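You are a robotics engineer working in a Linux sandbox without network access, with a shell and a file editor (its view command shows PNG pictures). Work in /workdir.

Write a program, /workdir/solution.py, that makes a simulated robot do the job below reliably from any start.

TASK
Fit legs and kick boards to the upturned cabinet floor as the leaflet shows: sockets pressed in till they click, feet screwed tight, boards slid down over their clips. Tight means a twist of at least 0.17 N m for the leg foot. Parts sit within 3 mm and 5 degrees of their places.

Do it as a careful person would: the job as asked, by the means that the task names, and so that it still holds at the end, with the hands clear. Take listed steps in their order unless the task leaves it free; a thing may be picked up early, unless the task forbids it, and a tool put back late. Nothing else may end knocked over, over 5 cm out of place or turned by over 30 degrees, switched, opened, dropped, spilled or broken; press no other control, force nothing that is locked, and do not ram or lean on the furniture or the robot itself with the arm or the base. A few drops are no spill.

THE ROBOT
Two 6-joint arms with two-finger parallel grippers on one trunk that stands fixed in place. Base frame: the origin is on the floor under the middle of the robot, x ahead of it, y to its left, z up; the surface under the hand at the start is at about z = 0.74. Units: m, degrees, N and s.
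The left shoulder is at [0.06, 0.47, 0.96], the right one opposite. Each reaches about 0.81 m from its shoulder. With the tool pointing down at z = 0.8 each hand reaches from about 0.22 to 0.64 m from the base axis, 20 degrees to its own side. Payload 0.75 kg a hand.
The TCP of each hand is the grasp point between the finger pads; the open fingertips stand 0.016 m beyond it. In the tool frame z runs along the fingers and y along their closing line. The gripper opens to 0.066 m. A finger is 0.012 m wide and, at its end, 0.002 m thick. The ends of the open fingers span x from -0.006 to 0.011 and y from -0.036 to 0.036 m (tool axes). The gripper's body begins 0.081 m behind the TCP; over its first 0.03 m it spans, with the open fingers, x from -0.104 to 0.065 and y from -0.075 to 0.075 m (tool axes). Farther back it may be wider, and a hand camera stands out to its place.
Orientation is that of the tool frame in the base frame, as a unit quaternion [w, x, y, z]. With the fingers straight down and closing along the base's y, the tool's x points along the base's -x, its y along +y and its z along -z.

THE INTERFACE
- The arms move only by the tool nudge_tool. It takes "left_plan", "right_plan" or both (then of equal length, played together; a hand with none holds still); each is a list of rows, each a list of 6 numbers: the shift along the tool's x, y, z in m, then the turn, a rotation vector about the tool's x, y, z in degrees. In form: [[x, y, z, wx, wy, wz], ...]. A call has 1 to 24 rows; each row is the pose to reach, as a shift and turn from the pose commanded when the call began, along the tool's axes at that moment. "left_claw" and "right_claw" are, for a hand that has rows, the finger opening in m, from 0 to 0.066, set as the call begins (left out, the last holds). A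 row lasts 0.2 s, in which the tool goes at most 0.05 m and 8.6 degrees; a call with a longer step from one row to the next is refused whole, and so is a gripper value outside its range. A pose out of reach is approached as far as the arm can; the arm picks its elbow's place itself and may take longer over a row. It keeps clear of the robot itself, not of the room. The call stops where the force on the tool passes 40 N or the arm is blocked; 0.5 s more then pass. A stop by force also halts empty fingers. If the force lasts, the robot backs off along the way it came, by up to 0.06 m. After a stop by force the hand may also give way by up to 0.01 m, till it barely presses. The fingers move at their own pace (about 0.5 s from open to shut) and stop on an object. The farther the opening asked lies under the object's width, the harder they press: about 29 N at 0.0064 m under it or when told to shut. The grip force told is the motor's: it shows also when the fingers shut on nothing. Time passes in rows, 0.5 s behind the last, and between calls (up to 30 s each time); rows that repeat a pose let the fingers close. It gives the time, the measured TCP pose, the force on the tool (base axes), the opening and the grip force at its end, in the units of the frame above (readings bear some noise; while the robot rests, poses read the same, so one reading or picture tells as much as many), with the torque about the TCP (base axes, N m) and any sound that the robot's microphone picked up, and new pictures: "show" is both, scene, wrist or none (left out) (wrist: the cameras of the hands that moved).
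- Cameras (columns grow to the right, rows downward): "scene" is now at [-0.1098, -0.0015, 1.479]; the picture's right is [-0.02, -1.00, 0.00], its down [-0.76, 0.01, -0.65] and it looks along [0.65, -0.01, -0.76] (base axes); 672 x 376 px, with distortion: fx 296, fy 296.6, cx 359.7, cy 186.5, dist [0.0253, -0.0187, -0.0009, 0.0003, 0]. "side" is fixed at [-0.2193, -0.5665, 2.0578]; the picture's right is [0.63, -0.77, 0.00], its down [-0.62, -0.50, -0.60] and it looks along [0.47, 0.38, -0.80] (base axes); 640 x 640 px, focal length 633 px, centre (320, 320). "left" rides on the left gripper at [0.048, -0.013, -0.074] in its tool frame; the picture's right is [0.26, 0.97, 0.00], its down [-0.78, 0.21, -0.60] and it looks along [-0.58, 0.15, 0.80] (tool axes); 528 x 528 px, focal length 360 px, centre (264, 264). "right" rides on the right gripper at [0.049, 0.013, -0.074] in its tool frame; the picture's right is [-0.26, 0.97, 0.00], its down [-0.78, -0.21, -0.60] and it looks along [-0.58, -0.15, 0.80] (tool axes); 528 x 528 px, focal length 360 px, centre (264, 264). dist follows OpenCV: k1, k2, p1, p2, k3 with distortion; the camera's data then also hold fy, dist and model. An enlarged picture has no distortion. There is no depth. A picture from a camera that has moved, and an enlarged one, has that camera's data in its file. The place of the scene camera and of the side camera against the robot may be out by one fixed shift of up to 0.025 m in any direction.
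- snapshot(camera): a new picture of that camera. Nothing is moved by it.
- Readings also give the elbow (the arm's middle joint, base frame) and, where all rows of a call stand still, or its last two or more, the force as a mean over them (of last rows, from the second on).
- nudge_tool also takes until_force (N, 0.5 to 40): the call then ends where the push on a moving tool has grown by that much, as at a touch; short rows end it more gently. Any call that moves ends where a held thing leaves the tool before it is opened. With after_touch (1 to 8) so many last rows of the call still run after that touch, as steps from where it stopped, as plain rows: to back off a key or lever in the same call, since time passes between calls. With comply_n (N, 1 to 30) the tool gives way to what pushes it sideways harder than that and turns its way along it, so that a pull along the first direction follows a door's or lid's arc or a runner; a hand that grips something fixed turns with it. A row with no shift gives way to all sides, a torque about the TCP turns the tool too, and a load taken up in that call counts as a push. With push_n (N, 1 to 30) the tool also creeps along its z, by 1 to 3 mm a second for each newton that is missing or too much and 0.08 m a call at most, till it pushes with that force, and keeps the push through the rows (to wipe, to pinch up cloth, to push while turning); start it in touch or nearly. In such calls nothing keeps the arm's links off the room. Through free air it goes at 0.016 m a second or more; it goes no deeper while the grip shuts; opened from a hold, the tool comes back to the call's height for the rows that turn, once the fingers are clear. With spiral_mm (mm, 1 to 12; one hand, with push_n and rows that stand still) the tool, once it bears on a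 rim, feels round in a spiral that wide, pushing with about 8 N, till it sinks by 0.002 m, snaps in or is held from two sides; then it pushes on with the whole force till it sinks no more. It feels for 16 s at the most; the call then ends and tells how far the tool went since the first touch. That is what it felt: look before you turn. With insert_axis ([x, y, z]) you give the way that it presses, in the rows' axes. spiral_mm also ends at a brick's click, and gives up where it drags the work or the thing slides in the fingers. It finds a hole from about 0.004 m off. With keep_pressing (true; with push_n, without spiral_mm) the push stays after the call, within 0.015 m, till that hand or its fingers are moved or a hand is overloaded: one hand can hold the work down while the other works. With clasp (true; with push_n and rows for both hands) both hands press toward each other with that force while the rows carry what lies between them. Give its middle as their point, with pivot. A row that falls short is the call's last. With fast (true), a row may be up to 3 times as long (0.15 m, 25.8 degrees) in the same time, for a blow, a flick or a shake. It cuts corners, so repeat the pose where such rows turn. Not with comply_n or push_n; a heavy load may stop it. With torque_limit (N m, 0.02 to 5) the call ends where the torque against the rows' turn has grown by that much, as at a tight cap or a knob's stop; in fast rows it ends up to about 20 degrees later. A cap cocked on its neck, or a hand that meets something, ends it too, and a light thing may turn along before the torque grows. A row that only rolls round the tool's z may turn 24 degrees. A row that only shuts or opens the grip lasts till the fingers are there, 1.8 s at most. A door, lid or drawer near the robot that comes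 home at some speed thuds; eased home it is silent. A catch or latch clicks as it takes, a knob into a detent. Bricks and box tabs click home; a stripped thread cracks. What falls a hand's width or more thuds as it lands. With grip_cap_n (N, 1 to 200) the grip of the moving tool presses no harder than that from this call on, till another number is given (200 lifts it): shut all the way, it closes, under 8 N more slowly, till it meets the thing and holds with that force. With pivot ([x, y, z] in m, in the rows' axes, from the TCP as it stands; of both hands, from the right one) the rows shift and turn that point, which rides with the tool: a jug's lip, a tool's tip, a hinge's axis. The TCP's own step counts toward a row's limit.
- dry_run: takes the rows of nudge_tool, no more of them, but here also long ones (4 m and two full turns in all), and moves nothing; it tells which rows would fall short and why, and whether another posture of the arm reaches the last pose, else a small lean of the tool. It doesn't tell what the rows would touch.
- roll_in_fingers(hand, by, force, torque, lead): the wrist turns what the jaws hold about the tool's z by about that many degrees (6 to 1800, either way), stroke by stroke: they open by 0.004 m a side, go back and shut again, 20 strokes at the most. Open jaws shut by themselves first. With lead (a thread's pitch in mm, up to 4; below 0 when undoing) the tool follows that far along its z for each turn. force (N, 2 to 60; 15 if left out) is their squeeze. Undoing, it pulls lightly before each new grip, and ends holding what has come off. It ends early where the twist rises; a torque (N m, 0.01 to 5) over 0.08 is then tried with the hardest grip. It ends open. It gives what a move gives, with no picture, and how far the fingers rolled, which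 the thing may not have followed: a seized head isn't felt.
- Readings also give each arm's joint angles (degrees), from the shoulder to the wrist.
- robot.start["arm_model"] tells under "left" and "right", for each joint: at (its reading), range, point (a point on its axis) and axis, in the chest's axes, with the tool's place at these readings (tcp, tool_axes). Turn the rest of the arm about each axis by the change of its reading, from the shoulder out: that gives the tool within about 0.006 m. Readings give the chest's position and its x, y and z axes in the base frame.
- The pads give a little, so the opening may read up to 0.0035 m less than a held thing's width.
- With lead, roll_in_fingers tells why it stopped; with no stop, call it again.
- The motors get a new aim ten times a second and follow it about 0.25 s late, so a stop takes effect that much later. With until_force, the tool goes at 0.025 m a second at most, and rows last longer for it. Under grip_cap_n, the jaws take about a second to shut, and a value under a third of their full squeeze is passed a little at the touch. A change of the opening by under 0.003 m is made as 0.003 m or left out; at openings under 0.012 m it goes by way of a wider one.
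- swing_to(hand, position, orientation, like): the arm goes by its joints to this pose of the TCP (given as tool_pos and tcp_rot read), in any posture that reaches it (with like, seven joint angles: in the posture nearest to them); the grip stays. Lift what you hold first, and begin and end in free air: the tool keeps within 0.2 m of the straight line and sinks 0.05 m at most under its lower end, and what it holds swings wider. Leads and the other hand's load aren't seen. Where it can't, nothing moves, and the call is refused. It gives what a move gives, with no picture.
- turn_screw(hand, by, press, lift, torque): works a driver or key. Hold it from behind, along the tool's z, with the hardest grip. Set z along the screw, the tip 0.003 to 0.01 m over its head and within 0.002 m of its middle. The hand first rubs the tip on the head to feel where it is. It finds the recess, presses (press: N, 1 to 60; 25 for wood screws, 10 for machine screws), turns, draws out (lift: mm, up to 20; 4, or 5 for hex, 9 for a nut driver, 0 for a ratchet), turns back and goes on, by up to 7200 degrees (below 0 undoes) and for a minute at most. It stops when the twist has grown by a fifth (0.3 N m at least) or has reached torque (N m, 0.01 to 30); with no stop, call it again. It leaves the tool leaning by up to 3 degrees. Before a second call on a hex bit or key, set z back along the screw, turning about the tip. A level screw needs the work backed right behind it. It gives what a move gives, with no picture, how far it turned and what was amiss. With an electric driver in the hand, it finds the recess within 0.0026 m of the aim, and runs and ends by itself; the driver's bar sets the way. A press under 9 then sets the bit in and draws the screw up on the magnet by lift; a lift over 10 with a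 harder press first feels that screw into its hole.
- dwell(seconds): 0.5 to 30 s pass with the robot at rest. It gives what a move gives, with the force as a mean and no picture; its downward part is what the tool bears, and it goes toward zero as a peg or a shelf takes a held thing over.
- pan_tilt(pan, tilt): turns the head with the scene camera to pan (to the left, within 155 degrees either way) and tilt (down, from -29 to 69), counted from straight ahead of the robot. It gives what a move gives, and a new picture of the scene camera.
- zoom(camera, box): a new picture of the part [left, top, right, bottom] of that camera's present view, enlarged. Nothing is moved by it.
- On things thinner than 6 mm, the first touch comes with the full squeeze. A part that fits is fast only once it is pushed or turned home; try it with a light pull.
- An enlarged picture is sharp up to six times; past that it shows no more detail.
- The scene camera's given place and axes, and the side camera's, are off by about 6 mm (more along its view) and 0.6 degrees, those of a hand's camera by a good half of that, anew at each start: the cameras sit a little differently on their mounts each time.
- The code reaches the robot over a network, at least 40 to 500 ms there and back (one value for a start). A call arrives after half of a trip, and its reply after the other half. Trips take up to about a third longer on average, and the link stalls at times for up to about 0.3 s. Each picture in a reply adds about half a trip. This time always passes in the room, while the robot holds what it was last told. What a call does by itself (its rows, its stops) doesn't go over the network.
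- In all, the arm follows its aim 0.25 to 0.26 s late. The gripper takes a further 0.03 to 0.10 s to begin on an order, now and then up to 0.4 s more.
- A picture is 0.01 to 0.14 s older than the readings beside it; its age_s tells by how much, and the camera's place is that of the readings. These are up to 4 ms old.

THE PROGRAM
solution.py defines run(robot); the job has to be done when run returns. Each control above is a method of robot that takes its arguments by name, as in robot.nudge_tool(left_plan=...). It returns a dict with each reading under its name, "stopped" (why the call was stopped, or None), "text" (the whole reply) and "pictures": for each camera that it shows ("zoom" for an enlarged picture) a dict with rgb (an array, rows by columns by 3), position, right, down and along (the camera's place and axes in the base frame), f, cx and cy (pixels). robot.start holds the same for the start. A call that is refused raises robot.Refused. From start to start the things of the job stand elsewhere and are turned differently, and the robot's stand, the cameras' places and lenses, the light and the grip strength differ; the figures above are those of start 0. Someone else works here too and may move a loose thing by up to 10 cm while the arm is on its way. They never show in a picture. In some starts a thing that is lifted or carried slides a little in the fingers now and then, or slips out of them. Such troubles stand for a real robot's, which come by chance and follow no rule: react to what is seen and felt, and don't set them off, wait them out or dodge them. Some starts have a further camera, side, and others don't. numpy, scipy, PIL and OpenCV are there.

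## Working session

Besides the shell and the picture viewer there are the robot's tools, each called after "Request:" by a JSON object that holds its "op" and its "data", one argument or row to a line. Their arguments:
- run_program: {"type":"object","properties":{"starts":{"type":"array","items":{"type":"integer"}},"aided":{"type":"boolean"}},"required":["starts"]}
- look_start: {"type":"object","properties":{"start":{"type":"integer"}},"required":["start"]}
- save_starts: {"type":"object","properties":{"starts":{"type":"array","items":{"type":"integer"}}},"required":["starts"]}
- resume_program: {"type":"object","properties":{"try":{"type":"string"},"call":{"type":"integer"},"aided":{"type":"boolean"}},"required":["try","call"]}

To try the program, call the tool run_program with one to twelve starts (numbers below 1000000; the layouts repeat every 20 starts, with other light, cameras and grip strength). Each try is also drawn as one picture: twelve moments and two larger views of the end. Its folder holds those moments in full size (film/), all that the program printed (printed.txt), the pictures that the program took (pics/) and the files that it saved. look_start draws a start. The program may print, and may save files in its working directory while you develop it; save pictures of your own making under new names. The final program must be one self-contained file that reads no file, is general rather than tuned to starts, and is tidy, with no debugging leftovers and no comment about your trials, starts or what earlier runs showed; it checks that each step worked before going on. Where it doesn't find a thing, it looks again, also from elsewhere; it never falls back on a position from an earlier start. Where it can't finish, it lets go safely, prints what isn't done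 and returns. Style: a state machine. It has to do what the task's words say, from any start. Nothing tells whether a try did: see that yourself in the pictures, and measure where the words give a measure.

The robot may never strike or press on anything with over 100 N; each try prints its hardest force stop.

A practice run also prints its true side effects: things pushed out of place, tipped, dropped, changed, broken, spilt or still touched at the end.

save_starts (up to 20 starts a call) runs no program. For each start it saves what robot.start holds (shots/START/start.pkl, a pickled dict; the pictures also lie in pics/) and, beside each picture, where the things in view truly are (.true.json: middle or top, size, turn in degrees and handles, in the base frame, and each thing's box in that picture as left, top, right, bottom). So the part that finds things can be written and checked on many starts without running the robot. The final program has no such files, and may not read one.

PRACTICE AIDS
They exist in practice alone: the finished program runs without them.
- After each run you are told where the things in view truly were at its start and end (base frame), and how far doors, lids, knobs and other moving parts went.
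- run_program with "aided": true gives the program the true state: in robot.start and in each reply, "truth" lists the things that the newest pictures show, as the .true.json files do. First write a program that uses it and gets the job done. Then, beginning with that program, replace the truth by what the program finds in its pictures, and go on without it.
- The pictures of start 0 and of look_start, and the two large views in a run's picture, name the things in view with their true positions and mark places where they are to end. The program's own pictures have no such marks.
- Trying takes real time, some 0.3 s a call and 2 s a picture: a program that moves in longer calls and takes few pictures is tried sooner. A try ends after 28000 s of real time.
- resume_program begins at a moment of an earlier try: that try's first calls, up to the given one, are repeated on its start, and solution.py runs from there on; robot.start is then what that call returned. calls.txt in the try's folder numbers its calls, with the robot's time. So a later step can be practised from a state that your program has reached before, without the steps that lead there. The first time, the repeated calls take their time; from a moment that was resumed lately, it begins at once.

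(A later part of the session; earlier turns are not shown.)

```bash
cd /workdir && cat src/p5_calib.py src/p6_things.py
```

```text
# ---------------------------------------------------------------- calibration

class Head:
    """The scene camera, set to look over the bench."""

    def __init__(self, robot):
        self.robot = robot
        picture = robot.pan_tilt(pan=0, tilt=52)["pictures"]["scene"]
        self.correction = np.eye(4)
        self.whole = View(picture, camera_pose(picture))

    def look(self, points, margin=0.0):
        """An enlarged picture that takes in these points."""
        picture = self.robot.zoom(camera="scene", box=self.whole.box(points, margin))["pictures"]["zoom"]
        return View(picture, self.correction @ camera_pose(picture))

    def overview(self, bench, rows, columns):
        """One picture of the bench, put together from enlarged ones."""
        (near, right), (far, left) = bench
        pixels = self.whole.pixels(np.array([[x, y, z] for x in (near, far - 0.06) for y in (right + 0.04, left - 0.04)
                                             for z in (BENCH_Z, BENCH_Z + 0.06)]))
        low, high = np.maximum(pixels.min(0), 0), np.minimum(pixels.max(0), self.whole.size)
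        tile = (high - low) / [columns, rows]
        scale = min(1 / ((tile + 6) / self.whole.size).max(), 3.4)
        centre = (self.whole.centre - low) * scale
        whole = View({"rgb": np.zeros((*((high - low) * scale).astype(int)[::-1], 3), np.uint8),
                      "f": self.whole.focal * scale, "cx": centre[0], "cy": centre[1]}, self.whole.frame)
        for column, row in itertools.product(range(columns), range(rows)):
            corners = low + tile * [[column, row], [column + 1, row + 1]] + [[-3], [3]]
            view = self.look(self.whole.on_level(corners, BENCH_Z))
            cv2.warpPerspective(view.rgb, whole.matrix @ np.linalg.inv(view.matrix), whole.size.tolist(), whole.rgb,
                                cv2.INTER_LINEAR, cv2.BORDER_TRANSPARENT)
        return whole

    def settle(self, given, true):
        self.correction = true @ inverse(given) @ self.correction
        self.whole.frame = true @ inverse(given) @ self.whole.frame


def level_pose(x, y, z, angle):
    return pose((x, y, z), axis_turn(2, angle))


def sight_floor(head):
    """The head camera's pose as given, and its pose in the floor's frame."""
    for x, y in itertools.product((0.48, 0.58, 0.40), (-0.05, -0.2, 0.1)):
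        view = head.look([x, y, FLOOR_Z] + CORNERS * [0.2, 0.3, 0])
        camera = find_holes(view, least=9)
        if camera is not None:
            closer = head.look(apply(view.frame @ inverse(camera), HOLES * 1.35))
            better = find_holes(closer, least=9)
            return view.frame, camera if better is None else better
    raise Trouble("the cabinet floor was not found")


def calibration_joints(arm, floor, count):
    """Well spread postures in which the hand's camera sees the floor's holes from on high."""
    random = np.random.default_rng(0)
    draws = random.uniform((-150, -60, -25, 0.22, -0.1, -0.15), (50, 28, 25, 0.42, 0.45, 0.15), (6000, 6))
    tools = np.tile(np.eye(4), (len(draws), 1, 1))
    tools[:, :3, :3] = Rotation.from_euler("ZYX", draws[:, :3] * [arm.sign, 1, 1], degrees=True).as_matrix()
    tools = tools @ TOOL_DOWN
    sight = arm.mount[:3, 3] + draws[:, 3:4] * unit(np.c_[draws[:, 5], -draws[:, 4], np.ones(len(draws))] @ arm.mount[:3, :3].T)
    tools[:, :3, 3] = floor[:3, 3] - (tools[:, :3, :3] @ sight[..., None])[..., 0]
    joints = arm.solve(tools)
    usable = (joints[:, 2] > 36 * DEG) & (tools[:, 2, 3] > 0.92) & (abs(tools[:, 0, 3] - 0.42) < 0.2)
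    usable &= unit((tools @ arm.mount)[:, :3, 3] - floor[:3, 3])[:, 2] > 0.62
    holes = apply(floor, HOLES * 1.15)
    shown = np.array([arm.view_from(tool, OPEN).clear(holes).sum() for tool in tools[usable]])
    joints = joints[usable][shown >= min(14, np.sort(shown)[-3 * count])]
    chosen, scale = [joints[0]], joints.std(0)
    while len(chosen) < count:
        spread = np.linalg.norm((joints[:, None] - chosen) / scale, axis=-1).min(1)
        chosen.append(joints[spread.argmax()])
    return sorted(chosen, key=lambda one: one[5])


def fit_calibration(arms, sights, floor):
    """Set each arm's joint offsets and camera mount; give the floor's pose and the misfit."""
    def misfits(values):
        floor = level_pose(values[0], values[1], FLOOR_Z, values[2])
        out = [0.3 * (values[:2] - rough[:2, 3]) / 0.03]
        for arm, own in zip(arms, values[3:].reshape(-1, 17)):
            arm.offsets, arm.mount = own[:6], arm.given_mount @ step_pose(own[6:12])
            arm.base = pose(arm.shoulder) @ step_pose(np.r_[own[12:], 0]) @ pose(-arm.shoulder)
            out.append(0.3 * own / np.repeat([0.05, 0.003, 0.006, 0.003, 0.0015, 0.003], [6, 3, 3, 2, 1, 2]))
            if sights[arm.side]:
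                joints, cameras = map(np.array, zip(*sights[arm.side]))
                steps = pose_step(inverse(floor @ cameras) @ arm.tool_at(joints) @ arm.mount)
                out.append((steps / np.repeat([MM, DEG / 3], 3)).ravel())
        return np.concatenate(out)

    rough = floor
    start = np.r_[floor[:2, 3], heading(floor), np.zeros(17 * len(arms))]
    values = least_squares(misfits, start, x_scale=0.01, loss="soft_l1").x
    return level_pose(values[0], values[1], FLOOR_Z, values[2]), np.sqrt(np.mean(misfits(values) ** 2))


def calibrate(head, arms, count=12):
    """Calibrate both arms and the head on the floor's holes; give the floor's pose."""
    given, camera = sight_floor(head)
    floor, sights = given @ inverse(camera), {arm.side: [] for arm in arms}
    for arm in arms:
        unread = []
        for joints in calibration_joints(arm, floor, count):
            arm.follow([joints] * 3, claw=OPEN)
            view = arm.look()
            unread.append((arm.joints, view))
            for joints, view in unread[::-1]:
                view.frame = arm.tool_at(joints) @ arm.mount
                seen = find_holes(view, least=10)
                if seen is not None:
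                    sights[arm.side].append((joints, seen))
                    unread = [one for one in unread if one[1] is not view]
                    floor, misfit = fit_calibration(arms, sights, floor)
        arm.follow([arm.rest])
        if len(sights[arm.side]) < 5:
            raise Trouble(f"the {arm.side} hand's camera did not make out the floor's holes")
    head.settle(given, floor @ camera)
    head.sights, head.misfit = sights, misfit
    return floor
# ---------------------------------------------------------------- things

def resting(shape, down):
    """A shape's pose when it lies at the origin on the face that looks this way."""
    planes = ConvexHull(shape.corners).equations
    plane = planes[(planes[:, :3] @ down).argmax()]
    frame = pose(rotation=Rotation.align_vectors(-UP, plane[:3])[0].as_matrix())
    return shift(*-(frame[:2, :3] @ shape.middle), -plane[3]) @ frame


@dataclass(eq=False)
class Kind:
    """A sort of thing: its tint is a span of brightness and one of warmth, both against the bench's."""
    name: str
    shape: Shape
    count: int
    tint: tuple
    downs: tuple = ()
    twins: tuple = (np.eye(4),)
    metal: bool = False

    def __post_init__(self):
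        shape = self.shape
        self.rests = [resting(shape, down) for down in ((0, 0, -1), *self.downs)]
        points = np.random.default_rng(0).uniform(shape.low, shape.high, (3000, 3))
        self.filling = points[shape.distance(points) < -0.8 * MM][:90]
        self.skin = shape.points[::max(1, len(shape.points) // 200)]

    def span(self, rest):
        """The turn in degrees after which a part that rests in this way looks the same again."""
        return 360 / len([twin for twin in self.twins if np.allclose(twin[:3, :3] @ rest[2, :3], rest[2, :3])])

    def upright(self, frame):
        return any((frame @ twin)[2, 2] > 0.95 for twin in self.twins)

    def marks(self, frame):
        """Points of a thing in this pose that show its tint; bright metal shows it on top only."""
        points = apply(frame, self.filling)
        if self.metal and abs(frame[2, 2]) > 0.9:
            points[:, 2] = apply(frame, self.shape.corners)[:, 2].max()
        return points


def turns(count):
    return tuple(turn("z", 360 * k / count) for k in range(count))


def flipped(shape, axis):
    return pose(UP * shape.high[2]) @ step_pose(np.r_[0, 0, 0, np.pi * unit(np.array(axis, float))])


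WOOD, WALNUT = (-0.6, 0.7, 0.09, 0.5), (-1.7, -0.3, 0.1, 0.52)
BOARD_DOWNS = (0, -1, 0), (0, 1, 0), (0, 0, 1)
SOCKETS = Kind("socket", SOCKET, 4, (-4, -0.65, -0.5, -0.02), ((1, 0, 0.26), (0, 0, 1)), turns(4))
POSTS = Kind("post", POST, 4, (-1.5, -0.2, -0.45, -0.08), ((1, 0, 0), (0, 0, 1)), turns(4))
CLIPS = Kind("clip", CLIP, 4, (-1.6, 0.5, 0.55, 3), ((0, 1, 0), (-1, 0, 0)), (np.eye(4), flipped(CLIP, (1, 0, 0))))
FEET = Kind("foot", FOOT, 4, (-4, 1, -0.5, -0.09), ((1, 0, -0.54), (0, 0, 1)), turns(16))
LONG_BOARDS = Kind("long board", LONG_BOARD, 1, WALNUT, BOARD_DOWNS)
SHORT_BOARDS = Kind("short board", SHORT_BOARD, 1, WALNUT, BOARD_DOWNS)
TRIMS = Kind("corner trim", TRIM, 1, (-0.8, 0.3, -0.45, -0.11), ((-1, 0, 0), (1, 0, 0), (1, 1, 0)),
             (np.eye(4), flipped(TRIM, (1, 1, 0))), metal=True)
STRIPS = Kind("strip", STRIP, 1, WOOD, (), turns(2))
RACKS = Kind("rack", RACK, 1, WOOD, (), turns(2))
PANELS = Kind("floor", PANEL, 1, WOOD)
CARDS = Kind("leaflet", CARD, 1, WOOD)
BOARDS = LONG_BOARDS, SHORT_BOARDS
PARTS = *BOARDS, POSTS, FEET, SOCKETS, CLIPS, TRIMS
POCKET = 8 * MM
BENCH = np.array([[-0.232, -0.67], [0.42, 0.67]])


@dataclass(eq=False)
class Thing:
    kind: Kind
    frame: np.ndarray
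    seat: np.ndarray = None
    score: float = 1.0

    @property
    def middle(self):
        return apply(self.frame, self.kind.shape.middle[None])[0]

    @property
    def corners(self):
        return apply(self.frame, self.kind.shape.corners)

    def distance(self, points):
        return self.kind.shape.distance(apply(inverse(self.frame), points))

    def covers(self, points, margin=0.0):
        """Whether points lie over this thing's base."""
        local, shape = apply(inverse(self.frame), points)[..., :2], self.kind.shape
        return ((local > shape.low[:2] - margin) & (local < shape.high[:2] + margin)).all(-1)


def screens(things, around=None, margin=1.5 * MM):
    """These things as what may hide another; with a thing given, only its neighbours."""
    return [(thing.kind.shape, thing.frame, margin) for thing in things if around is None or thing is not around
            and np.linalg.norm(thing.middle - around.middle) < thing.kind.shape.radius + around.kind.shape.radius + 0.1]


class Finder:
    """Finds things in one view by their tints and their edges."""

    def __init__(self, view, world):
        self.view, self.world = view, world
        self.shrink = max(1, round(1.2 * MM * view.focal / (view.eye[2] - BENCH_Z)))
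        ticks = [np.arange(*span, 4 * MM) for span in world.bench.T]
        self.grid = np.stack(np.meshgrid(*ticks, [BENCH_Z]), -1).reshape(-1, 3)
        self.grid = self.grid[view.shows(view.pixels(self.grid))]
        small = cv2.resize(view.shades, None, fx=1 / self.shrink, fy=1 / self.shrink, interpolation=cv2.INTER_AREA)
        pixels = (np.moveaxis(np.indices(small.shape[:2])[::-1], 0, -1) + 0.5) * self.shrink - 0.5
        ground = view.on_level(pixels, BENCH_Z)[..., :2]
        self.unseen = ((ground < world.bench[0]) | (ground > world.bench[1])).any(-1).astype(np.uint8)
        self.unseen[[0, -1]] = self.unseen[:, [0, -1]] = 1
        for hulls, frame, margin in view.screens:
            self.paint(self.unseen, hulls, frame, 2 * margin)
        small = small - self.bench_shade(small)
        self.brightness, self.warmth = small.mean(2), small[..., 0] - small[..., 2]

    def bench_shade(self, small):
        """The bench's own colour at each pixel, as a smooth surface."""
        y, x = np.indices(small.shape[:2]) / max(small.shape) - 0.5
        terms = np.dstack([x ** i * y ** j for i in range(4) for j in range(4 - i)]).astype(np.float32)
        bare = self.grid[self.sample(self.hidden(self.world.things), self.grid) == 0][::5]
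        if len(bare) < 100:
            return np.median(small, (0, 1))
        known, shades = self.sample(terms, bare), self.sample(small, bare)
        level = np.median(shades, 0)
        misses = shades - level
        for width in (0.3, 0.15, 0.1, 0.07):
            weighted = known.T * np.exp(-(misses.mean(1) / width) ** 2 - (misses.std(1) / 0.04) ** 2)
            factors = np.linalg.solve(weighted @ known + 0.02 * np.eye(known.shape[1]), weighted @ (shades - level))
            misses = shades - level - known @ factors
        return level + terms @ factors

    def pixels(self, points):
        return (self.view.pixels(points) + 0.5) / self.shrink - 0.5

    def sample(self, image, points):
        x, y = np.moveaxis(np.clip(self.pixels(points).round(), 0, np.array(image.shape[1::-1]) - 1).astype(int), -1, 0)
        return image[y, x]

    def paint(self, mask, hulls, frame, margin):
        for cloud in hulls.clouds:
            cloud = apply(frame, cloud)
            depth = ((cloud - self.view.eye) @ self.view.frame[:3, 2]).clip(0.02)
            outline = cv2.convexHull(self.pixels(cloud).clip(-5000, 5000).round().astype(np.int32))
            cv2.fillConvexPoly(mask, outline, 1)
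            cv2.polylines(mask, [outline], True, 1, 1 + int(2 * margin * self.view.focal / depth.mean() / self.shrink))

    def hidden(self, things):
        """The pixels that are off the bench, or taken up by the hand or by these things."""
        mask = self.unseen.copy()
        for thing in things:
            self.paint(mask, thing.kind.shape, thing.frame, 1.5 * MM)
        return mask

    @functools.cache
    def tinted(self, tint):
        """For each pixel, from 1 where it has this tint to -1."""
        return np.clip(np.minimum.reduce([(self.brightness - tint[0]) / 0.1, (tint[1] - self.brightness) / 0.1,
                                          (self.warmth - tint[2]) / 0.04, (tint[3] - self.warmth) / 0.04]), -1, 1)

    def evidence(self, kind, but=None):
        """The kind's tint; where a known thing shows, nothing counts against it, nor for it if they look alike."""
        things = self.world.all(CARDS, *PARTS) if kind in PARTS else self.world.things
        things = [thing for thing in things if thing is not but]
        alike = [thing for thing in things if max(thing.kind.tint[2], kind.tint[2]) < min(thing.kind.tint[3], kind.tint[3])]
        tint = self.tinted(kind.tint)
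        return np.where(self.hidden(things), 0.7 * np.maximum(tint, 0) * (1 - self.hidden(alike)), tint)

    def guesses(self, kind, rest, evidence, count):
        """The likeliest rough poses of a kind that rests in this way."""
        shape = kind.shape
        places = self.grid + UP * self.world.support(kind, self.grid)[:, None]
        near = cv2.dilate(cv2.blur(evidence, (3, 3)), np.ones((17, 17), np.uint8))
        places = places[self.sample(near, places + UP * kind.marks(rest)[:, 2].mean()) > 0.3]
        for card in self.world.all(CARDS):
            local = apply(inverse(card.frame), places)
            places = places[(local[:, 0] < -5 * MM) | (abs(local[:, 1]) > CARD.high[1])]
        reach = np.linalg.norm(apply(rest, shape.corners)[:, :2], axis=1).max()
        span = kind.span(rest)
        angles = np.linspace(0, span, round(span * DEG * reach / (6 * MM)), endpoint=False)
        cells = np.unique((places[:, :2] // 0.12) @ [1, 100], return_inverse=True)[1]
        fills, groups = [], []
        for k, angle in enumerate(angles):
            points = kind.marks(turn("z", angle) @ rest)
            fill = self.sample(evidence, places[:, None] + points[:10]).mean(1)
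            fill[fill > -0.1] = self.sample(evidence, places[fill > -0.1, None] + points[10:]).mean(1)
            fills.append(fill)
            groups += [(fill[cells == cell].max(), k, cell) for cell in np.unique(cells[fill > 0.1])]
        rows = []
        for best, k, cell in sorted(groups)[-200:]:
            chosen = (cells == cell) & (fills[k] > max(0.1, best - 0.45))
            centre = places[chosen].mean(0)
            guess = Thing(kind, pose(centre) @ turn("z", angles[k]) @ rest)
            others = screens(self.world.all(*PARTS), guess)
            edges = edge_scores(self.view, shape, guess.frame, places[chosen] - centre, 3 * MM, others)
            rows += list(np.c_[edges * (1 + fills[k][chosen]), np.full(len(edges), angles[k]), places[chosen]])
        rows = np.reshape(rows, (-1, 5))
        while count and len(rows):
            _, angle, *place = rows[rows[:, 0].argmax()]
            yield pose(place) @ turn("z", angle) @ rest, 2 * MM / reach / DEG
            alike = abs((rows[:, 1] - angle + span / 2) % span - span / 2) < 50
            rows, count = rows[~alike | (np.linalg.norm(rows[:, 2:] - place, axis=1) > 0.016)], count - 1

    def rate(self, thing, evidence=None):
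        """Score how well a thing shows at its place; give how much of it is in sight, and the edges it explains."""
        shape, others = thing.kind.shape, screens(self.world.things, thing)
        trace = Trace(self.view, shape, thing.frame, 1.5 * MM, others)
        thing.score = 0.0
        if len(trace.index) < 12:
            return 0.0, 0.0
        weights, trust = trace.pull(thing.frame, 0.5 * MM)[1], np.where(trace.contour, 1.0, 0.5)
        evidence = self.evidence(thing.kind, thing) if evidence is None else evidence
        votes = self.sample(evidence, thing.kind.marks(thing.frame))
        tint = np.clip(0.4 + votes.sum() / (abs(votes).sum() + 12), 0, 1)
        thing.score = tint * np.average(weights, weights=trust) * min(1.0, 0.5 + trace.sight)
        return trace.sight, (tint * weights - 0.3) @ trust * shape.spacing

    def candidates(self, kind, lying):
        evidence = self.evidence(kind).astype(np.float32)
        count = 4 + self.world.missing(kind) * (4 if kind in (CLIPS, TRIMS) else 1)
        upright = [kind.rests[0]] + [shift(z=POCKET) @ kind.rests[0]] * (kind in BOARDS)
        for rest in upright + kind.rests[1:] * lying:
            for frame, angle in self.guesses(kind, rest, evidence, count):
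                thing = Thing(kind, frame)
                others = screens(self.world.things, thing)
                frame = search_shape(kind.shape, frame, [self.view], 6.1 * MM, (-angle, 0, angle), others, 1.5 * MM)[0]
                thing.frame = fit_shape(kind.shape, frame, [self.view], blurs=(1.5, 0.8, 0.5), others=others)[0]
                yield self.rate(thing, evidence)[1] * (1.15 if rest[2, 2] > 0.9 else 1), thing

    def add(self, kinds, least, lying=False):
        """Put the best suited things of these kinds into the world, up to their numbers."""
        found = [one for kind in kinds if self.world.missing(kind) for one in self.candidates(kind, lying)]
        for _, thing in sorted(found, key=lambda one: -one[0]):
            if self.world.missing(thing.kind) and not self.world.overlaps(thing):
                self.rate(thing)
                if thing.score > least:
                    self.world.things.append(thing)

    def review(self):
        """Drop the loose things that no longer show where they were; whether there were any."""
        gone = []
        for thing in self.world.loose(*PARTS, STRIPS, RACKS):
            shape, others, before = thing.kind.shape, screens(self.world.things, thing), thing.score
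            frame = search_shape(shape, thing.frame, [self.view], 4.6 * MM, (0,), others, 1.5 * MM)[0]
            twin = Thing(thing.kind, fit_shape(shape, frame, [self.view], blurs=(1.5, 0.8, 0.5), others=others)[0])
            thing.frame, twin.frame = twin.frame, thing.frame
            if self.rate(thing)[0] > 0.35 and thing.score < min(0.3, 0.5 * before):
                gone.append(thing)
            thing.frame, thing.score = twin.frame, max(thing.score, 0.8 * before)
        self.world.things = [thing for thing in self.world.things if thing not in gone]
        return bool(gone)

    def add_card(self):
        shifts = disc(0.16, 3 * MM)
        shifts = shifts[abs(shifts[:, 0]) < 0.05]
        frames = [self.world.floor @ shift(0.265, 0, BENCH_Z - FLOOR_Z) @ turn("z", angle) @ turn("y", 25)
                  for angle in range(-15, 16)]
        scores = np.array([edge_scores(self.view, CARD, frame, shifts, 3 * MM) for frame in frames])
        which, where = np.unravel_index(scores.argmax(), scores.shape)
        self.world.things.append(Thing(CARDS, pose(shifts[where]) @ frames[which]))

    def complete(self):
        """Look for all that is missing: first for what shows clearly, then for the rest."""
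        if self.world.missing(CARDS):
            self.add_card()
        self.add((STRIPS,), 0.06)
        self.add(BOARDS, 0.35, lying=True)
        self.add((RACKS,), 0.15)
        for least, lying in ((0.58, False), (0.45, True), (0.33, True)):
            self.add(PARTS, least, lying)
        self.add((STRIPS, RACKS), 0.15)


class World:
    """What is known to be on the bench."""

    def __init__(self, floor):
        self.panel = Thing(PANELS, floor)
        self.things, self.held, self.bench = [self.panel], [], BENCH + floor[:2, 3]
        self.failures = []

    @property
    def floor(self):
        return self.panel.frame

    def all(self, *kinds):
        return [thing for thing in self.things if thing.kind in kinds]

    def loose(self, *kinds):
        return [thing for thing in self.all(*kinds) if not thing.seat]

    def missing(self, kind):
        return kind.count - len(self.all(kind))

    def mishaps(self, pick):
        """The extra cost of a pick that is like those that went wrong."""
        tool = pick.thing.frame @ pick.approach
        return sum(3.0 for side, failed in self.failures if side == pick.arm.side and (np.array(gap(tool, failed)) < (0.012, 12 * DEG)).all())

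    def move_floor(self, frame):
        for thing in self.things:
            if thing is not self.panel and (thing.seat or self.panel.covers(thing.middle[None])[0]):
                thing.frame = frame @ inverse(self.floor) @ thing.frame
        self.panel.frame = frame

    def support(self, kind, points):
        """How far above the bench a thing of this kind stands at these points."""
        heights = np.zeros(len(points))
        for holder, kinds, height in ((PANELS, PARTS, FLOOR_Z - BENCH_Z), (STRIPS, (FEET,), POCKET)):
            for thing in self.all(holder) if kind in kinds else ():
                heights[thing.covers(points)] = height
        return heights

    def overlaps(self, thing):
        points = apply(thing.frame, thing.kind.filling)
        rivals = self.all(*PARTS) if thing.kind in PARTS else self.things
        return any((other.distance(points) < 3 * MM).mean() > 0.08 for other in rivals if other is not thing)
```

```bash
cd /workdir && cat src/p7_plan.py
```

```text
# ---------------------------------------------------------------- planning

PAD = np.array([2.5, 0.0, 8.0]) * MM
HOVER = 0.05
NEVER = 1e3
REGRIP = 4.0
X, Y = np.eye(3)[:2]

# Where a kind can be pinched: point and width in millimetres, closing line, and extra cost.
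# Only the pinches that cost less than 1 are good enough for fitting.
PINCHES = {
    SOCKETS: [((0, 0, 30.5), 41.2, Y, 0), ((11, 0, 32), 41.2, Y, 1.2), ((-11, 0, 32), 41.2, Y, 1.2), ((0, 0, 13.5), 54, Y, 2)],
    POSTS: [((0, 0, 58), 30, Y, 0), ((0, 0, 70), 30, Y, 0.5), ((0, 0, 40), 30, Y, 1), ((0, 0, 18), 30, Y, 1.2),
            ((6, 0, 73), 30, Y, 1.5), ((-6, 0, 73), 30, Y, 1.5)],
    CLIPS: [((0, 0, 10.5), 38, Y, 0), ((8, 0, 10.5), 54, X, 0.7), ((11, 0, 9), 38, Y, 1.2), ((-11, 0, 9), 38, Y, 1.2)],
    FEET: [((0, 0, 32), 48.2, Y, 0), ((0, 0, 12), 20, Y, 2)],
    TRIMS: [((3.3, 9.6, 85), 27.8, X, 0), ((9.6, 3.3, 85), 27.8, Y, 0), ((3.3, 9.6, 60), 27.8, X, 1), ((9.6, 3.3, 60), 27.8, Y, 1)],
    **{kind: [((0, -8, 70), 16, Y, 0), ((0, -8, 78), 16, Y, 0.4), ((-25, -8, 72), 16, Y, 1.5), ((25, -8, 72), 16, Y, 1.5),
              ((0, -8, 20), 16, Y, 2)] for kind in BOARDS}}


@dataclass(eq=False)
class Seat:
    """A part's place in the floor's frame, what guides it, how deep it goes, and how far short it is let go."""
    kind: Kind
    frame: np.ndarray
    guides: tuple
    depth: float
    short: float = 0.0


def on_leg(kind, leg, guide, bottom, depth, angle=0):
    return Seat(kind, pose(LEGS[leg] + bottom * MM * UP) @ turn("z", angle), (guide,), depth * MM)


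STEPS = (
    [on_leg(SOCKETS, leg, PANELS, -11, 11) for leg in (3, 2, 0, 1)],
    [on_leg(POSTS, leg, SOCKETS, 5, 24) for leg in (3, 2, 0, 1)],
    [on_leg(CLIPS, leg, POSTS, 29, 56, 180) for leg in (0, 1)],
    [on_leg(CLIPS, 2, POSTS, 29, 56, -90), on_leg(CLIPS, 1, POSTS, 43, 42, -90)],
    [on_leg(FEET, leg, POSTS, 59, 26) for leg in (3, 2, 0, 1)],
    [Seat(LONG_BOARDS, shift(-100.8 * MM, 15 * MM) @ turn("z", -90), (CLIPS,), 43 * MM)],
    [Seat(SHORT_BOARDS, shift(7.5 * MM, -120.8 * MM), (CLIPS,), 57 * MM)],
    [Seat(TRIMS, shift(-108.8 * MM, -128.8 * MM), BOARDS, 90 * MM, 16 * MM)])


def skin(corners, spacing):
    """Points spread over a convex solid's surface."""
    shares = np.random.default_rng(0).dirichlet([0.4] * 3, 300)
    points = np.concatenate([corners, *(shares @ corners[face] for face in ConvexHull(corners).simplices)])
    return points[np.unique(points // spacing, axis=0, return_index=True)[1]]


@functools.cache
def hand_skin(sign):
    """Points on a shut hand, and the way each moves as it opens."""
    parts = [(skin(corners, spacing * MM), side) for side in (-1, 1) for corners, spacing in zip(finger(side, 0), (6, 15))]
    parts += [(skin(corners, 19 * MM), 0) for corners in hand_body(sign)]
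    return np.concatenate([points for points, _ in parts]), np.concatenate([np.full(len(points), side) for points, side in parts])


def hand_points(sign, tools, openings):
    points, sides = hand_skin(sign)
    points = points + np.multiply.outer(np.multiply.outer(np.broadcast_to(openings, len(tools)), sides / 2), Y)
    return apply(tools, points)


def tilt_of(tools):
    return np.arccos(np.clip(-tools[..., 2, 2], -1, 1)) / DEG


def raised(tools, heights):
    out = np.array(tools)
    out[..., 2, 3] += heights
    return out


def backed(tools, distance):
    """Tool poses drawn back, half upward and half along the fingers."""
    out = np.array(tools)
    out[..., :3, 3] += distance * unit(UP - tools[..., :3, 2])
    return out


@functools.cache
def grips_of(kind):
    """The tool's poses in a part's frame, with the width and the cost of each grip."""
    both_ways = not any(np.allclose(twin, turn("z", 180)) for twin in kind.twins)
    rows = [(pose(np.array(point) * MM) @ turn("z", 90 * line[0] + flip) @ turn("y", angle) @ TOOL_DOWN @ pose(-PAD), width * MM, cost)
            for point, width, line, cost in PINCHES[kind] for flip in (0, 180)[:1 + both_ways]
            for angle in np.r_[-70:71:5, 80:281:10]]
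    tools, widths, costs = map(np.array, zip(*rows))
    gaps = kind.shape.distance(hand_points(1, tools, widths + 2 * MM)) - np.where(hand_skin(1)[1], 0, 5 * MM)
    free = gaps.min(1) > 0
    return tools[free], widths[free], costs[free]


def opening_for(width):
    return np.minimum(width + 14 * MM, OPEN)


def strain(arm, tools):
    """How awkward these tool poses are for an arm."""
    joints = arm.solve(tools) / DEG
    near_limits = np.stack([(joints[..., 1] - 58) / 7, (40 - joints[..., 2]) / 13, (24 - joints[..., 4]) / 10,
                            (joints[..., 4] - 108) / 10, (abs(joints[..., 3]) - 100) / 50, (abs(joints[..., 5]) - 145) / 20])
    cost = (np.maximum(near_limits, 0) ** 2).sum(0) + (tilt_of(tools) / 45) ** 2 + (joints[..., 5] / 250) ** 2
    return np.nan_to_num(cost, nan=NEVER)


def clearance(world, points, ignore=(), mates=(), most=20 * MM):
    """For each set of points (sets, points, 3), its least distance from the bench and the things on it."""
    gaps = np.minimum(points[..., 2].min(1) - BENCH_Z + 5 * MM, most)
    things = [(thing, thing.corners) for thing in world.things if thing not in ignore]
    for tall in (False, True):
        group = [(thing, corners) for thing, corners in things if (thing.kind is CARDS) == tall]
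        owners, which = np.nonzero(points[..., 2] < max([corners[:, 2].max() for _, corners in group], default=0) + most)
        low = points[owners, which]
        for thing, corners in group:
            near = np.flatnonzero(abs(low[:, 1] - thing.middle[1]) < np.ptp(corners[:, 1]) / 2 + 2 * most)
            near = near[((low[near] > corners.min(0) - most) & (low[near] < corners.max(0) + most)).all(1)]
            np.minimum.at(gaps, owners[near], thing.distance(low[near]) + 6 * MM * (thing in mates))
    return gaps


def arm_clearance(world, arm, tools, openings, ignore=(), mates=(), most=20 * MM):
    """The same for a hand and its forearm."""
    gaps = []
    for k in range(0, len(tools), 1000):
        some = tools[k:k + 1000]
        links = chain(arm.shoulder, np.nan_to_num(arm.solve(some)))[1]
        forearm = links[:, 3:4] + (links[:, 2:3] - links[:, 3:4]) * np.linspace(0, 0.7, 12)[:, None] - 0.04 * UP
        hand = hand_points(arm.sign, some, np.broadcast_to(openings, len(tools))[k:k + 1000])
        hand[:, hand_skin(arm.sign)[1] == 0, 2] -= 5 * MM
        gaps.append(clearance(world, np.concatenate([hand, forearm], 1), ignore, mates, most))
    return np.concatenate(gaps or [[]])


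def reach_costs(world, arm, stations, openings, ignore=(), mates=()):
    """The cost of working at the first of these tool poses and passing through the others."""
    costs = strain(arm, stations[0])
    openings = np.broadcast_to(openings, costs.shape)
    for tools in stations[1:]:
        fine = costs < NEVER
        costs[fine] = np.maximum(costs[fine], strain(arm, tools[fine]))
    gaps = np.full(len(costs), 20 * MM)
    for tools in stations:
        fine = (costs < NEVER) & (gaps > 2 * MM)
        gaps[fine] = np.minimum(gaps[fine], arm_clearance(world, arm, tools[fine], openings[fine], ignore, mates))
    return np.where(gaps > 2 * MM, costs + (np.maximum(11 * MM - gaps, 0) / (4.5 * MM)) ** 2, NEVER)


@dataclass
class Pick:
    """A way to take a thing up: the tool's pose in the thing's frame before the fingers shut, and after."""
    cost: float
    thing: Thing
    arm: Arm
    approach: np.ndarray
    grip: np.ndarray
    index: int
    width: float
    opening: float


class Routes:
    """The cheapest ways to bring parts of one kind to a seat, if need be by setting them down in between."""

    def __init__(self, world, arms, seat):
        self.world, self.arms, self.seat, self.kind = world, arms, seat, seat.kind
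        self.grips, self.widths, self.extra = grips_of(self.kind)
        self.twins = np.array(self.kind.twins)
        self.spots, self.onward = np.zeros((0, 4, 4)), np.zeros(0)
        exact = self.extra < 1
        self.values = np.full((len(arms), len(self.grips)), NEVER)
        for values, arm in zip(self.values, arms):
            values[exact] = self.fitting_costs(arm, self.grips[exact], self.widths[exact]).min(0)

    def fitting_costs(self, arm, grips, widths):
        """For each twin of the seat and each grip, the cost of fitting the part."""
        home = self.world.floor @ self.seat.frame
        tools = (home @ self.twins[:, None] @ grips).reshape(-1, 4, 4)
        low = raised(tools, self.seat.short)
        mates = [thing for thing in self.world.things if thing.seat is not None and thing.distance(
            apply(home, self.kind.shape.points)).min() < 6 * MM] + [self.world.panel]
        stations = [low, raised(tools, self.seat.depth + 0.015), raised(low, 0.015), raised(low, 0.035)]
        gone = self.world.held or [thing for thing in self.world.all(self.kind) if thing.seat is None]
        costs = reach_costs(self.world, arm, stations, np.tile(widths + 8 * MM, len(self.twins)), gone, mates)
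        return np.where(tilt_of(tools) < 68, 1.5 * costs, NEVER).reshape(len(self.twins), -1)

    def table_costs(self, arm, frames, grips, openings, ignore, thorough=True):
        """For parts that rest in these poses, the cost of each twin of each grip."""
        tools = frames[:, None, None] @ self.twins[:, None] @ grips
        costs, steep = np.full(tools.shape[:3], NEVER), tilt_of(tools) < 76
        tools = tools[steep]
        stations = [tools] + [backed(tools, 0.3 * HOVER), backed(tools, HOVER), raised(tools, 0.03)] * thorough
        costs[steep] = reach_costs(self.world, arm, stations, np.broadcast_to(openings, steep.shape)[steep], ignore, [self.world.panel])
        return costs

    def free_spots(self, rests, ignore, count=36):
        """Poses in which a part can be set down with room around it."""
        world = self.world
        ticks = [np.arange(low + 0.03, high - 0.03, 0.012) for low, high in world.bench.T]
        places = np.stack(np.meshgrid(*ticks, [BENCH_Z]), -1).reshape(-1, 3)
        places = places[world.panel.covers(places, -0.028) | ~world.panel.covers(places, 0.03)]
        places += UP * world.support(self.kind, places)[:, None]
        room = np.minimum.reduce([thing.distance(places + 0.01 * UP) for thing in world.things[1:] if thing not in ignore])
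        merit = np.minimum(room, 0.08) - 0.2 * np.linalg.norm(places[:, :2] - (0.32, 0), axis=1)
        merit[(room < 0.032) | (places[:, 0] > 0.62)] = -np.inf
        spots = []
        while count and merit.max() > -np.inf:
            place, count = places[merit.argmax()], count - 1
            merit[np.linalg.norm(places - place, axis=1) < 0.05] = -np.inf
            spots += [pose(place) @ turn("z", angle) @ rest for rest in rests
                      for angle in np.arange(0, self.kind.span(rest) - 8, 15)]
        spots = np.reshape(spots, (-1, 4, 4))
        points = apply(spots, self.kind.skin)
        on_panel = world.panel.covers(points)
        sound = ((points[..., :2] > world.bench[0]) & (points[..., :2] < world.bench[1])).all((1, 2))
        sound &= on_panel.all(1) | ~world.panel.covers(points, 8 * MM).any(1)
        points[..., 2] += 0.015
        return spots[sound & (clearance(world, points, (*ignore, world.panel)) > 0.014)]

    def add_detours(self, things):
        """Work out, backward from the seat, what it costs to go on from each free spot."""
        rests = self.kind.rests[:1] if self.kind.upright(things[0].frame) else self.kind.rests
        ignore = things if len(things) == 1 else ()
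        self.spots = self.free_spots(rests, ignore)
        usual = np.flatnonzero((self.extra < 1) | (len(rests) > 1))
        costs = np.array([self.table_costs(arm, self.spots, self.grips[usual], opening_for(self.widths[usual]), ignore, False).min(1)
                          for arm in self.arms]) + self.extra[usual]
        for _ in range(3):
            self.onward = REGRIP + (0.5 * costs + self.values[:, None, usual]).min((0, 2))
            self.values[:, usual] = np.minimum(self.values[:, usual], (0.5 * costs + self.onward[:, None]).min(1, initial=NEVER))

    def set_down(self, arm, grip, width, ignore):
        """The cost of going on by way of a free spot, and the part's pose there."""
        order = np.argsort(self.onward)
        order = order[self.onward[order] < NEVER / 3]
        costs = self.table_costs(arm, self.spots[order], grip[None], min(width + 10 * MM, OPEN), ignore)[..., 0]
        costs = 0.5 * costs + self.onward[order, None]
        if not costs.size or costs.min() > NEVER / 3:
            return NEVER, None
        spot, twin = np.unravel_index(costs.argmin(), costs.shape)
        return costs.min(), self.spots[order[spot]] @ self.twins[twin]

    def picks(self, thing, skew=0):
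        """The ways to take a thing up; a skewed grip lets the part turn in the closing fingers."""
        frame = spun(thing.frame, thing.middle, turn("z", skew))
        widths = self.widths * (1 + 0.7 * abs(np.sin(skew * DEG)))
        for arm in self.arms:
            for openings, tight in ((opening_for(widths), 0), (np.minimum(widths + 8 * MM, OPEN), 1)):
                costs = self.table_costs(arm, frame[None], self.grips, openings, (thing,))[0]
                for k in np.flatnonzero((costs.min(0) < NEVER) & (openings - widths > 6 * MM)):
                    grip = self.twins[costs[:, k].argmin()] @ self.grips[k]
                    cost = costs[:, k].min() + self.extra[k] + tight + (skew / 13) ** 2
                    pick = Pick(cost, thing, arm, inverse(thing.frame) @ frame @ grip, grip, k, self.widths[k], openings[k])
                    pick.cost += self.world.mishaps(pick)
                    yield pick

    def best_pick(self, things):
        """The first move of the cheapest way for any of these things, with the whole way's cost."""
        picks = [pick for thing in things for pick in self.picks(thing)]
        ways = [(pick.cost + self.values[self.arms.index(pick.arm), pick.index], pick) for pick in picks]
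        cost, best = min(ways, key=lambda way: way[0], default=(NEVER, None))
        if cost > REGRIP + 3:
            things = [thing for thing in things if self.kind.upright(thing.frame)] or things
            self.add_detours(things)
            cost, best = self.best_detour([pick for pick in picks if pick.thing in things], cost, best)
        if cost > 2 * REGRIP + 3:
            skewed = [pick for thing in things for skew in (-12, 12, -22, 22, -32, 32) for pick in self.picks(thing, skew)]
            cost, best = self.best_detour(skewed, cost, best)
        return cost, best

    def best_detour(self, picks, cost, best):
        for pick in sorted(picks, key=lambda pick: pick.cost)[:60]:
            if pick.cost + self.onward.min(initial=NEVER) < cost:
                whole = pick.cost + self.set_down(pick.arm, pick.grip, pick.width, (pick.thing,))[0]
                if whole < cost:
                    cost, best = whole, pick
        return cost, best
```

```bash
cd /workdir && cat src/p8_skills.py src/p9_job.py
```

```text
# ---------------------------------------------------------------- skills

ROOM = 30 * MM


class Hand(Arm):
    """An arm at work among the things on the bench."""

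    def __init__(self, robot, side):
        super().__init__(robot, side)
        self.world = self.load = self.hold = self.width = None
        self.bias = np.zeros(6)

    # Moving about

    def room(self, path):
        """The clearance of the hand and its load in each of these postures."""
        tools = self.tool_at(path)
        gaps = arm_clearance(self.world, self, tools, self.opening, [self.load], most=ROOM)
        if self.load:
            points = apply(tools @ self.hold, self.load.kind.skin)
            gaps = np.minimum(gaps, clearance(self.world, points, [self.load], most=ROOM))
        return gaps

    def crowding(self, path):
        if np.isnan(path).any():
            return np.inf
        gaps = self.room(path)
        return np.mean((1 - gaps / ROOM) ** 4) + 10 * (gaps < 3 * MM).sum()

    def ascent(self, joints, height):
        """The freest way up from a posture."""
        tool = self.tool_at(joints)
        rises = np.linspace(0, 1, 7)[:, None] * (height - tool[2, 3])
        if rises[-1] < 5 * MM:
            return joints[None]
        inward = (self.shoulder - tool[:3, 3]) * [1, 1, 0]
        ways = [self.solve(np.array([pose(rise * (UP + lean * unit(inward))) @ tool for rise in rises]))
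                for lean in (0, 0.3, 0.7, 1.2)]
        ways.append(joints - rises / np.linalg.norm(inward) * [0, 1, 0, 0, 0, 0])
        return ways[np.argmin([self.crowding(way) + 0.01 * k for k, way in enumerate(ways)])]

    def travel(self, goal, claw=None):
        """Go to a posture over the top of everything."""
        options = []
        for height in (0.88, 0.93, 0.99, 1.06):
            up, down = self.ascent(self.joints, height), self.ascent(goal, height)
            tucked = [np.r_[way[-1, 0], self.rest[1:3], 0, self.rest[4], way[-1, 5]] for way in (up, down)]
            for via in ([], tucked[1:], tucked):
                corners = np.array([up[-1], *via, down[-1]])
                crowding = self.crowding(np.linspace(corners[:-1], corners[1:], 14).reshape(-1, 6)) * len(corners)
                options.append((crowding + 0.002 * len(options), [*up[1:], *np.repeat(corners, 2, 0), *down[-2::-1]]))
                if crowding < 0.002:
                    break
            if min(option[0] for option in options) < 0.02:
                break
        self.follow(min(options, key=lambda option: option[0])[1], claw)

    def park(self):
        self.travel(self.rest)
        self.swing(self.rest)

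    def grasp(self, claw):
        self.send([self.aim] * 4, claw)

    # Fine moves

    def stroke(self, tool, distances, way=-1, force=0.0, along=UP):
        """Aims that take the tool through these distances from a pose, going away (1) or toward it (-1)."""
        joints = self.solve(np.array([pose(distance * along) @ tool for distance in (*distances, distances[-1] + 5 * MM)]))
        if np.isnan(joints).any():
            raise Trouble(f"the {self.side} arm cannot reach that far")
        rates = joints[-1] - joints[-2]
        self.sense = way * np.sign(rates) * (abs(rates) > 0.075 * DEG)
        return [one + self.lead(one, self.sense) + self.bias + self.yield_to(one, -force * along, self.tip(tool)) for one in joints[:-1]]

    def tip(self, tool):
        """The foot of the load, or else the point between the pads."""
        return (tool @ self.hold)[:3, 3] if self.load else apply(tool, PAD[None])[0]

    def offset(self, tool):
        """How far the tip lies and is turned from where it would be with the tool in this pose."""
        return np.r_[self.tip(self.tool) - self.tip(tool), pose_step(self.tool @ inverse(tool))[3:]]

    def learn(self, tool, gain):
        self.bias = np.clip(self.bias + gain * (self.solve(tool) - self.joints), -2 * DEG, 2 * DEG)

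    def line_up(self, tool, distance, within, tries, along=UP):
        """Dip toward a pose again and again, learning where to aim, till the tip stops on its line."""
        goal = pose(distance * along) @ tool
        for _ in range(tries):
            self.send(self.stroke(goal, [8 * MM] * 2, 1, along=along)
                      + self.stroke(goal, np.array([7, 5.5, 4, 2.5, 1, 0, 0, 0]) * MM, along=along))
            offset, first = self.offset(goal), not self.bias.any()
            lever = self.load.kind.shape.high[0] if self.load else 0.02
            aligned = np.linalg.norm([*np.cross(offset[:3], along), offset[:3] @ along / 3, offset[5] * lever]) < within
            self.learn(goal, 0.9 if first else 0.3 if aligned else 0.5)
            if aligned:
                break

    # Taking and leaving

    def sight(self, thing):
        """Measure a resting thing from close by."""
        kind, view = thing.kind, self.look(thing.corners, 20 * MM)
        others, found = screens(self.world.things, thing), []
        guesses = [thing.frame]
        if kind in (CLIPS, TRIMS) and kind.upright(thing.frame):
            guesses += [thing.frame @ spin for spin in turns(4)[1:]]
        if kind in (FEET, *BOARDS) and kind.upright(thing.frame) and not self.world.panel.covers(thing.middle[None])[0]:
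            guesses.append(raised(thing.frame, 2 * BENCH_Z + POCKET - 2 * thing.corners[:, 2].min()))
        step = 1.5 * MM / kind.shape.radius / DEG
        for guess in guesses:
            frame = search_shape(kind.shape, guess, [view], 15 * MM, np.arange(-2, 3) * step, others)[0]
            found.append(fit_shape(kind.shape, frame, [view], blurs=(1.5, 0.8, 0.5), others=others))
        frame = max(found, key=lambda one: one[1])[0]
        frame, share = fit_shape(kind.shape, frame, [view], UPRIGHT, (0.8, 0.5, 0.3), others)
        if share < 0.3:
            self.world.things.remove(thing)
            raise Trouble(f"a {kind.name} is not where it was")
        thing.frame = frame

    def take(self, pick):
        """Close on a thing from the hover above it, and lift it."""
        goal = pick.thing.frame @ pick.approach
        self.bias, back = np.zeros(6), unit(UP - goal[:3, 2])
        self.line_up(goal, 22 * MM, 2.5 * MM, 3, back)
        self.send(self.stroke(goal, np.array([17, 12, 8, 5, 3, 1.5, 0, 0, 0]) * MM, along=back))
        if np.linalg.norm(self.offset(goal)[:3]) > 2.2 * MM:
            self.learn(goal, 0.6)
            self.line_up(goal, 0, 2.2 * MM, 2, back)
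        self.grasp(0)
        if abs(self.opening + 1.2 * MM - pick.width) > 3 * MM:
            self.grasp(pick.opening)
            raise Trouble(f"the fingers did not close on the {pick.thing.kind.name}")
        self.load, self.width = pick.thing, pick.width
        self.hold = step_pose(pose_step(inverse(self.tool) @ goal) * [1, 0, 1, 0, 1, 0]) @ inverse(pick.grip)
        self.follow(self.line(raised(goal, 0.03), 6 * MM))
        self.measure_load()

    def check_load(self):
        if self.opening < self.width - 6 * MM:
            lost, self.load = self.load, None
            self.world.things.remove(lost)
            raise Trouble(f"a {lost.kind.name} slipped out of the fingers")

    def measure_load(self, view=None):
        """Find how the load lies in the fingers."""
        self.check_load()
        shape, frame = self.load.kind.shape, self.tool @ self.hold
        view = view or self.look(apply(frame, shape.corners))
        for reach, angles in ((4 * MM, (0,)), (14 * MM, np.arange(-20, 21, 4))):
            pad = apply(self.tool, PAD[None])[0]
            shifts = disc(reach, MM)[:, [0, 2, 1]] @ self.tool[:3, :3].T
            frames = [spun(frame, pad, pose(rotation=cv2.Rodrigues(self.tool[:3, 1] * angle * DEG)[0])) for angle in angles]
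            scores = np.array([edge_scores(view, shape, one, shifts) for one in frames])
            which, where = np.unravel_index(scores.argmax(), scores.shape)
            found, share = fit_shape(shape, pose(shifts[where]) @ frames[which], [view], FREE, (1.5, 1, 0.5, 0.3, 0.2))
            if share > 0.45:
                break
        if share < 0.25:
            raise Trouble(f"the {self.load.kind.name} was not made out in the fingers")
        self.hold, self.load.frame = inverse(self.tool) @ found, found

    def let_go(self):
        """Open the fingers and draw them up from the load."""
        self.load.frame = self.tool @ self.hold
        self.grasp(self.width + 10 * MM)
        self.load = None
        self.follow(self.line(raised(self.tool, 0.035), 6 * MM))

    def set_down(self, frame):
        """Stand the load on a free spot."""
        thing = self.load
        self.travel(self.solve(raised(frame @ inverse(self.hold), 0.03)))
        self.measure_load()
        tool = frame @ inverse(self.hold)
        self.bias = np.zeros(6)
        self.line_up(tool, 5 * MM, 2.5 * MM, 2)
        self.send(self.stroke(tool, np.array([3.5, 2, 0.5, -1, -2.5, -2.5]) * MM))
        self.let_go()
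        thing.frame = frame

    # Fitting

    def guides(self, seat):
        """The things along which the load slides into a seat."""
        points = apply(self.world.floor @ seat.frame, seat.kind.shape.points)
        return [thing for thing in self.world.all(*seat.guides)
                if (thing.seat or thing.kind is PANELS) and thing.distance(points).min() < 3 * MM]

    def viewpoint(self, entry, guide):
        """A posture near the entry in which the hand's camera sees most of the guide past the load."""
        moves = np.array([[x, y, z] for x in (0, -20, 20, -45, 45) for y in (0, -20, 20, -45, 45) for z in (16, 30)]) * MM
        tools = np.array([pose(move) @ entry for move in moves])
        joints = self.solve(tools)
        merits = np.full(len(moves), -np.inf)
        for k in np.flatnonzero(~np.isnan(joints[:, 0])):
            view = self.view_from(tools[k], self.opening)
            points = apply(guide.frame, guide.kind.shape.outline(apply(inverse(guide.frame), view.eye[None])[0])[1])
            points = points[np.linalg.norm(points - (entry @ self.hold)[:3, 3], axis=1) < 0.045]
            shown = view.clear(points, [(self.load.kind.shape, tools[k] @ self.hold, MM)]).sum() / max(1, len(points))
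            merits[k] = shown - 4 * np.linalg.norm(moves[k]) - 5 * (self.room(joints[k:k + 1])[0] < 7 * MM)
        return joints[merits.argmax()]

    def survey_seat(self, seat, twin):
        """Measure the load and its guide in one picture; give the tool's pose at the entry."""
        guide = self.guides(seat)[0]
        start = raised(self.world.floor @ seat.frame @ twin, seat.depth)
        self.travel(self.viewpoint(start @ inverse(self.hold), guide))
        corners = apply(self.tool @ self.hold, seat.kind.shape.corners)
        view = self.look(np.r_[corners, start[:3, 3] + CORNERS * 0.03])
        self.measure_load(view)
        shape, others = guide.kind.shape, screens(self.world.things, guide)
        frame = search_shape(shape, guide.frame, [view], 5 * MM, (0,), others, 0.8 * MM)[0]
        frame, share = fit_shape(shape, frame, [view], FREE if guide.kind is POSTS else UPRIGHT, (1, 0.5, 0.3, 0.2), others)
        if share < 0.25:
            raise Trouble(f"the place for the {seat.kind.name} was not made out")
        moved = frame @ inverse(guide.frame)
        start = spun(start, start[:3, 3], turn("z", heading(moved) / DEG))
        start[:3, 3] = apply(moved, start[None, :3, 3])[0]
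        return start @ inverse(self.hold)

    def sunk(self, entry):
        return -self.offset(entry)[2]

    def enter(self, entry):
        """Bring the load's end into its guide; whether it went in."""
        for _ in range(3):
            self.line_up(entry, 3 * MM, 0.8 * MM, 4)
            self.send(self.stroke(entry, np.array([1.5, 0, -1.5, -3, -4.5]) * MM)
                      + self.stroke(entry, [-6 * MM] * 3, force=2.0))
            self.check_load()
            if self.sunk(entry) > 2.8 * MM:
                return True
        return False

    def slide(self, entry, depth):
        """Take the load down along its guide."""
        while self.sunk(entry) < depth - 2.5 * MM:
            before = self.sunk(entry)
            for force in (0, 4, 9):
                heights = -np.linspace(self.sunk(entry), min(before + 16 * MM, depth), 7)
                self.send(self.stroke(entry, np.r_[heights, heights[-1]], force=force))
                if self.sunk(entry) > min(before + 8 * MM, depth - 2.5 * MM):
                    break
            else:
                return

    def press(self, entry, depth, forces):
        """Press the load home, harder and harder till it clicks; whether it did."""
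        self.heard = ""
        for force in forces:
            self.send(self.stroke(entry, [-depth] * 3, force=force))
            if self.heard:
                break
        self.send(self.stroke(entry, [-self.sunk(entry)] * 2, way=0))
        return bool(self.heard)

    def fit(self, seat, twin):
        """Set the load into a seat."""
        self.bias = np.zeros(6)
        for _ in range(3):
            entry = self.survey_seat(seat, twin)
            if self.enter(entry):
                break
            self.send(self.stroke(entry, [10 * MM] * 3, 1))
        else:
            raise Trouble(f"the {seat.kind.name} would not go in")
        depth = seat.depth - seat.short
        if seat.kind is SOCKETS:
            if not self.press(entry, depth, (8, 15, 22, 29, 36, 43)):
                raise Trouble("the socket did not click")
        else:
            self.slide(entry, depth)
            self.press(entry, depth, (4,))
        if abs(self.sunk(entry) - depth) > 3 * MM:
            raise Trouble(f"the {seat.kind.name} stuck on its way down")
        thing = self.load
        self.let_go()
        thing.frame, thing.seat = self.world.floor @ seat.frame, seat
# ---------------------------------------------------------------- the job

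class Job:
    """The state machine: each state is a method that gives the next one."""

    def __init__(self, robot):
        self.robot = robot
        self.hands = [Hand(robot, "left"), Hand(robot, "right")]
        self.head = self.world = self.seat = self.pick = self.routes = None
        self.setbacks = 0

    def run(self, state=None):
        state = state or self.calibrate
        while state:
            try:
                state = state()
            except (Trouble, self.robot.Refused) as trouble:
                print(f"Setback: {trouble}")
                self.setbacks += 1
                state = self.recover

    def open_seats(self):
        """The seats still to be filled in the first step that is not done."""
        filled = [thing.seat for thing in self.world.things]
        return next(filter(None, ([seat for seat in step if seat not in filled] for step in STEPS)), [])

    def calibrate(self):
        for hand in self.hands:
            hand.swing(hand.rest)
        self.head = Head(self.robot)
        self.world = World(calibrate(self.head, self.hands))
        for hand in self.hands:
            hand.world = self.world
        return self.survey

    def survey(self):
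        finder = Finder(self.head.overview(self.world.bench, 2, 3), self.world)
        finder.review()
        finder.complete()
        return self.choose

    def choose(self):
        if not self.open_seats():
            return None
        self.seat = self.open_seats()[0]
        self.routes = Routes(self.world, self.hands, self.seat)
        cost, self.pick = self.routes.best_pick(self.world.loose(self.seat.kind))
        if cost > NEVER / 3:
            raise Trouble(f"no {self.seat.kind.name} is within reach")
        return self.fetch

    def fetch(self):
        pick, hand = self.pick, self.pick.arm
        hand.travel(hand.solve(backed(pick.thing.frame @ pick.approach, HOVER)), pick.opening)
        before = pick.thing.frame
        hand.sight(pick.thing)
        if (np.array(gap(before, pick.thing.frame)) > (6 * MM, 6 * DEG)).any():
            hand.park()
            return self.choose
        hand.take(pick)
        return self.deliver

    def deliver(self):
        hand, routes = self.pick.arm, self.routes
        grip = inverse(hand.hold)
        self.world.held = [hand.load]
        costs = routes.fitting_costs(hand, grip[None], np.array([hand.width]))[:, 0] + NEVER * (routes.extra[self.pick.index] >= 1)
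        detour, spot = routes.set_down(hand, grip, hand.width, self.world.held)
        self.world.held = []
        if costs.min() < min(detour, NEVER):
            hand.fit(self.seat, routes.twins[costs.argmin()])
        elif spot is not None:
            hand.set_down(spot)
        else:
            raise Trouble("no way on")
        hand.park()
        return self.check

    def check(self):
        world = self.world
        view = self.head.look(np.r_[world.panel.corners, raised(world.floor, 0.1)[None, :3, 3] + CORNERS * 0.1], 10 * MM)
        others = screens(world.things, world.panel)
        frame = search_shape(PANEL, world.floor, [view], 12 * MM, (-2, -1, 0, 1, 2), others)[0]
        world.move_floor(fit_shape(PANEL, frame, [view], others=others)[0])
        return self.survey if Finder(self.head.overview(world.bench, 1, 2), world).review() else self.choose

    def recover(self):
        if self.setbacks > 8 or any(hand.load for hand in self.hands):
            return None
        for hand in self.hands:
            hand.park()
        return self.survey


def run(robot):
    Job(robot).run()
```

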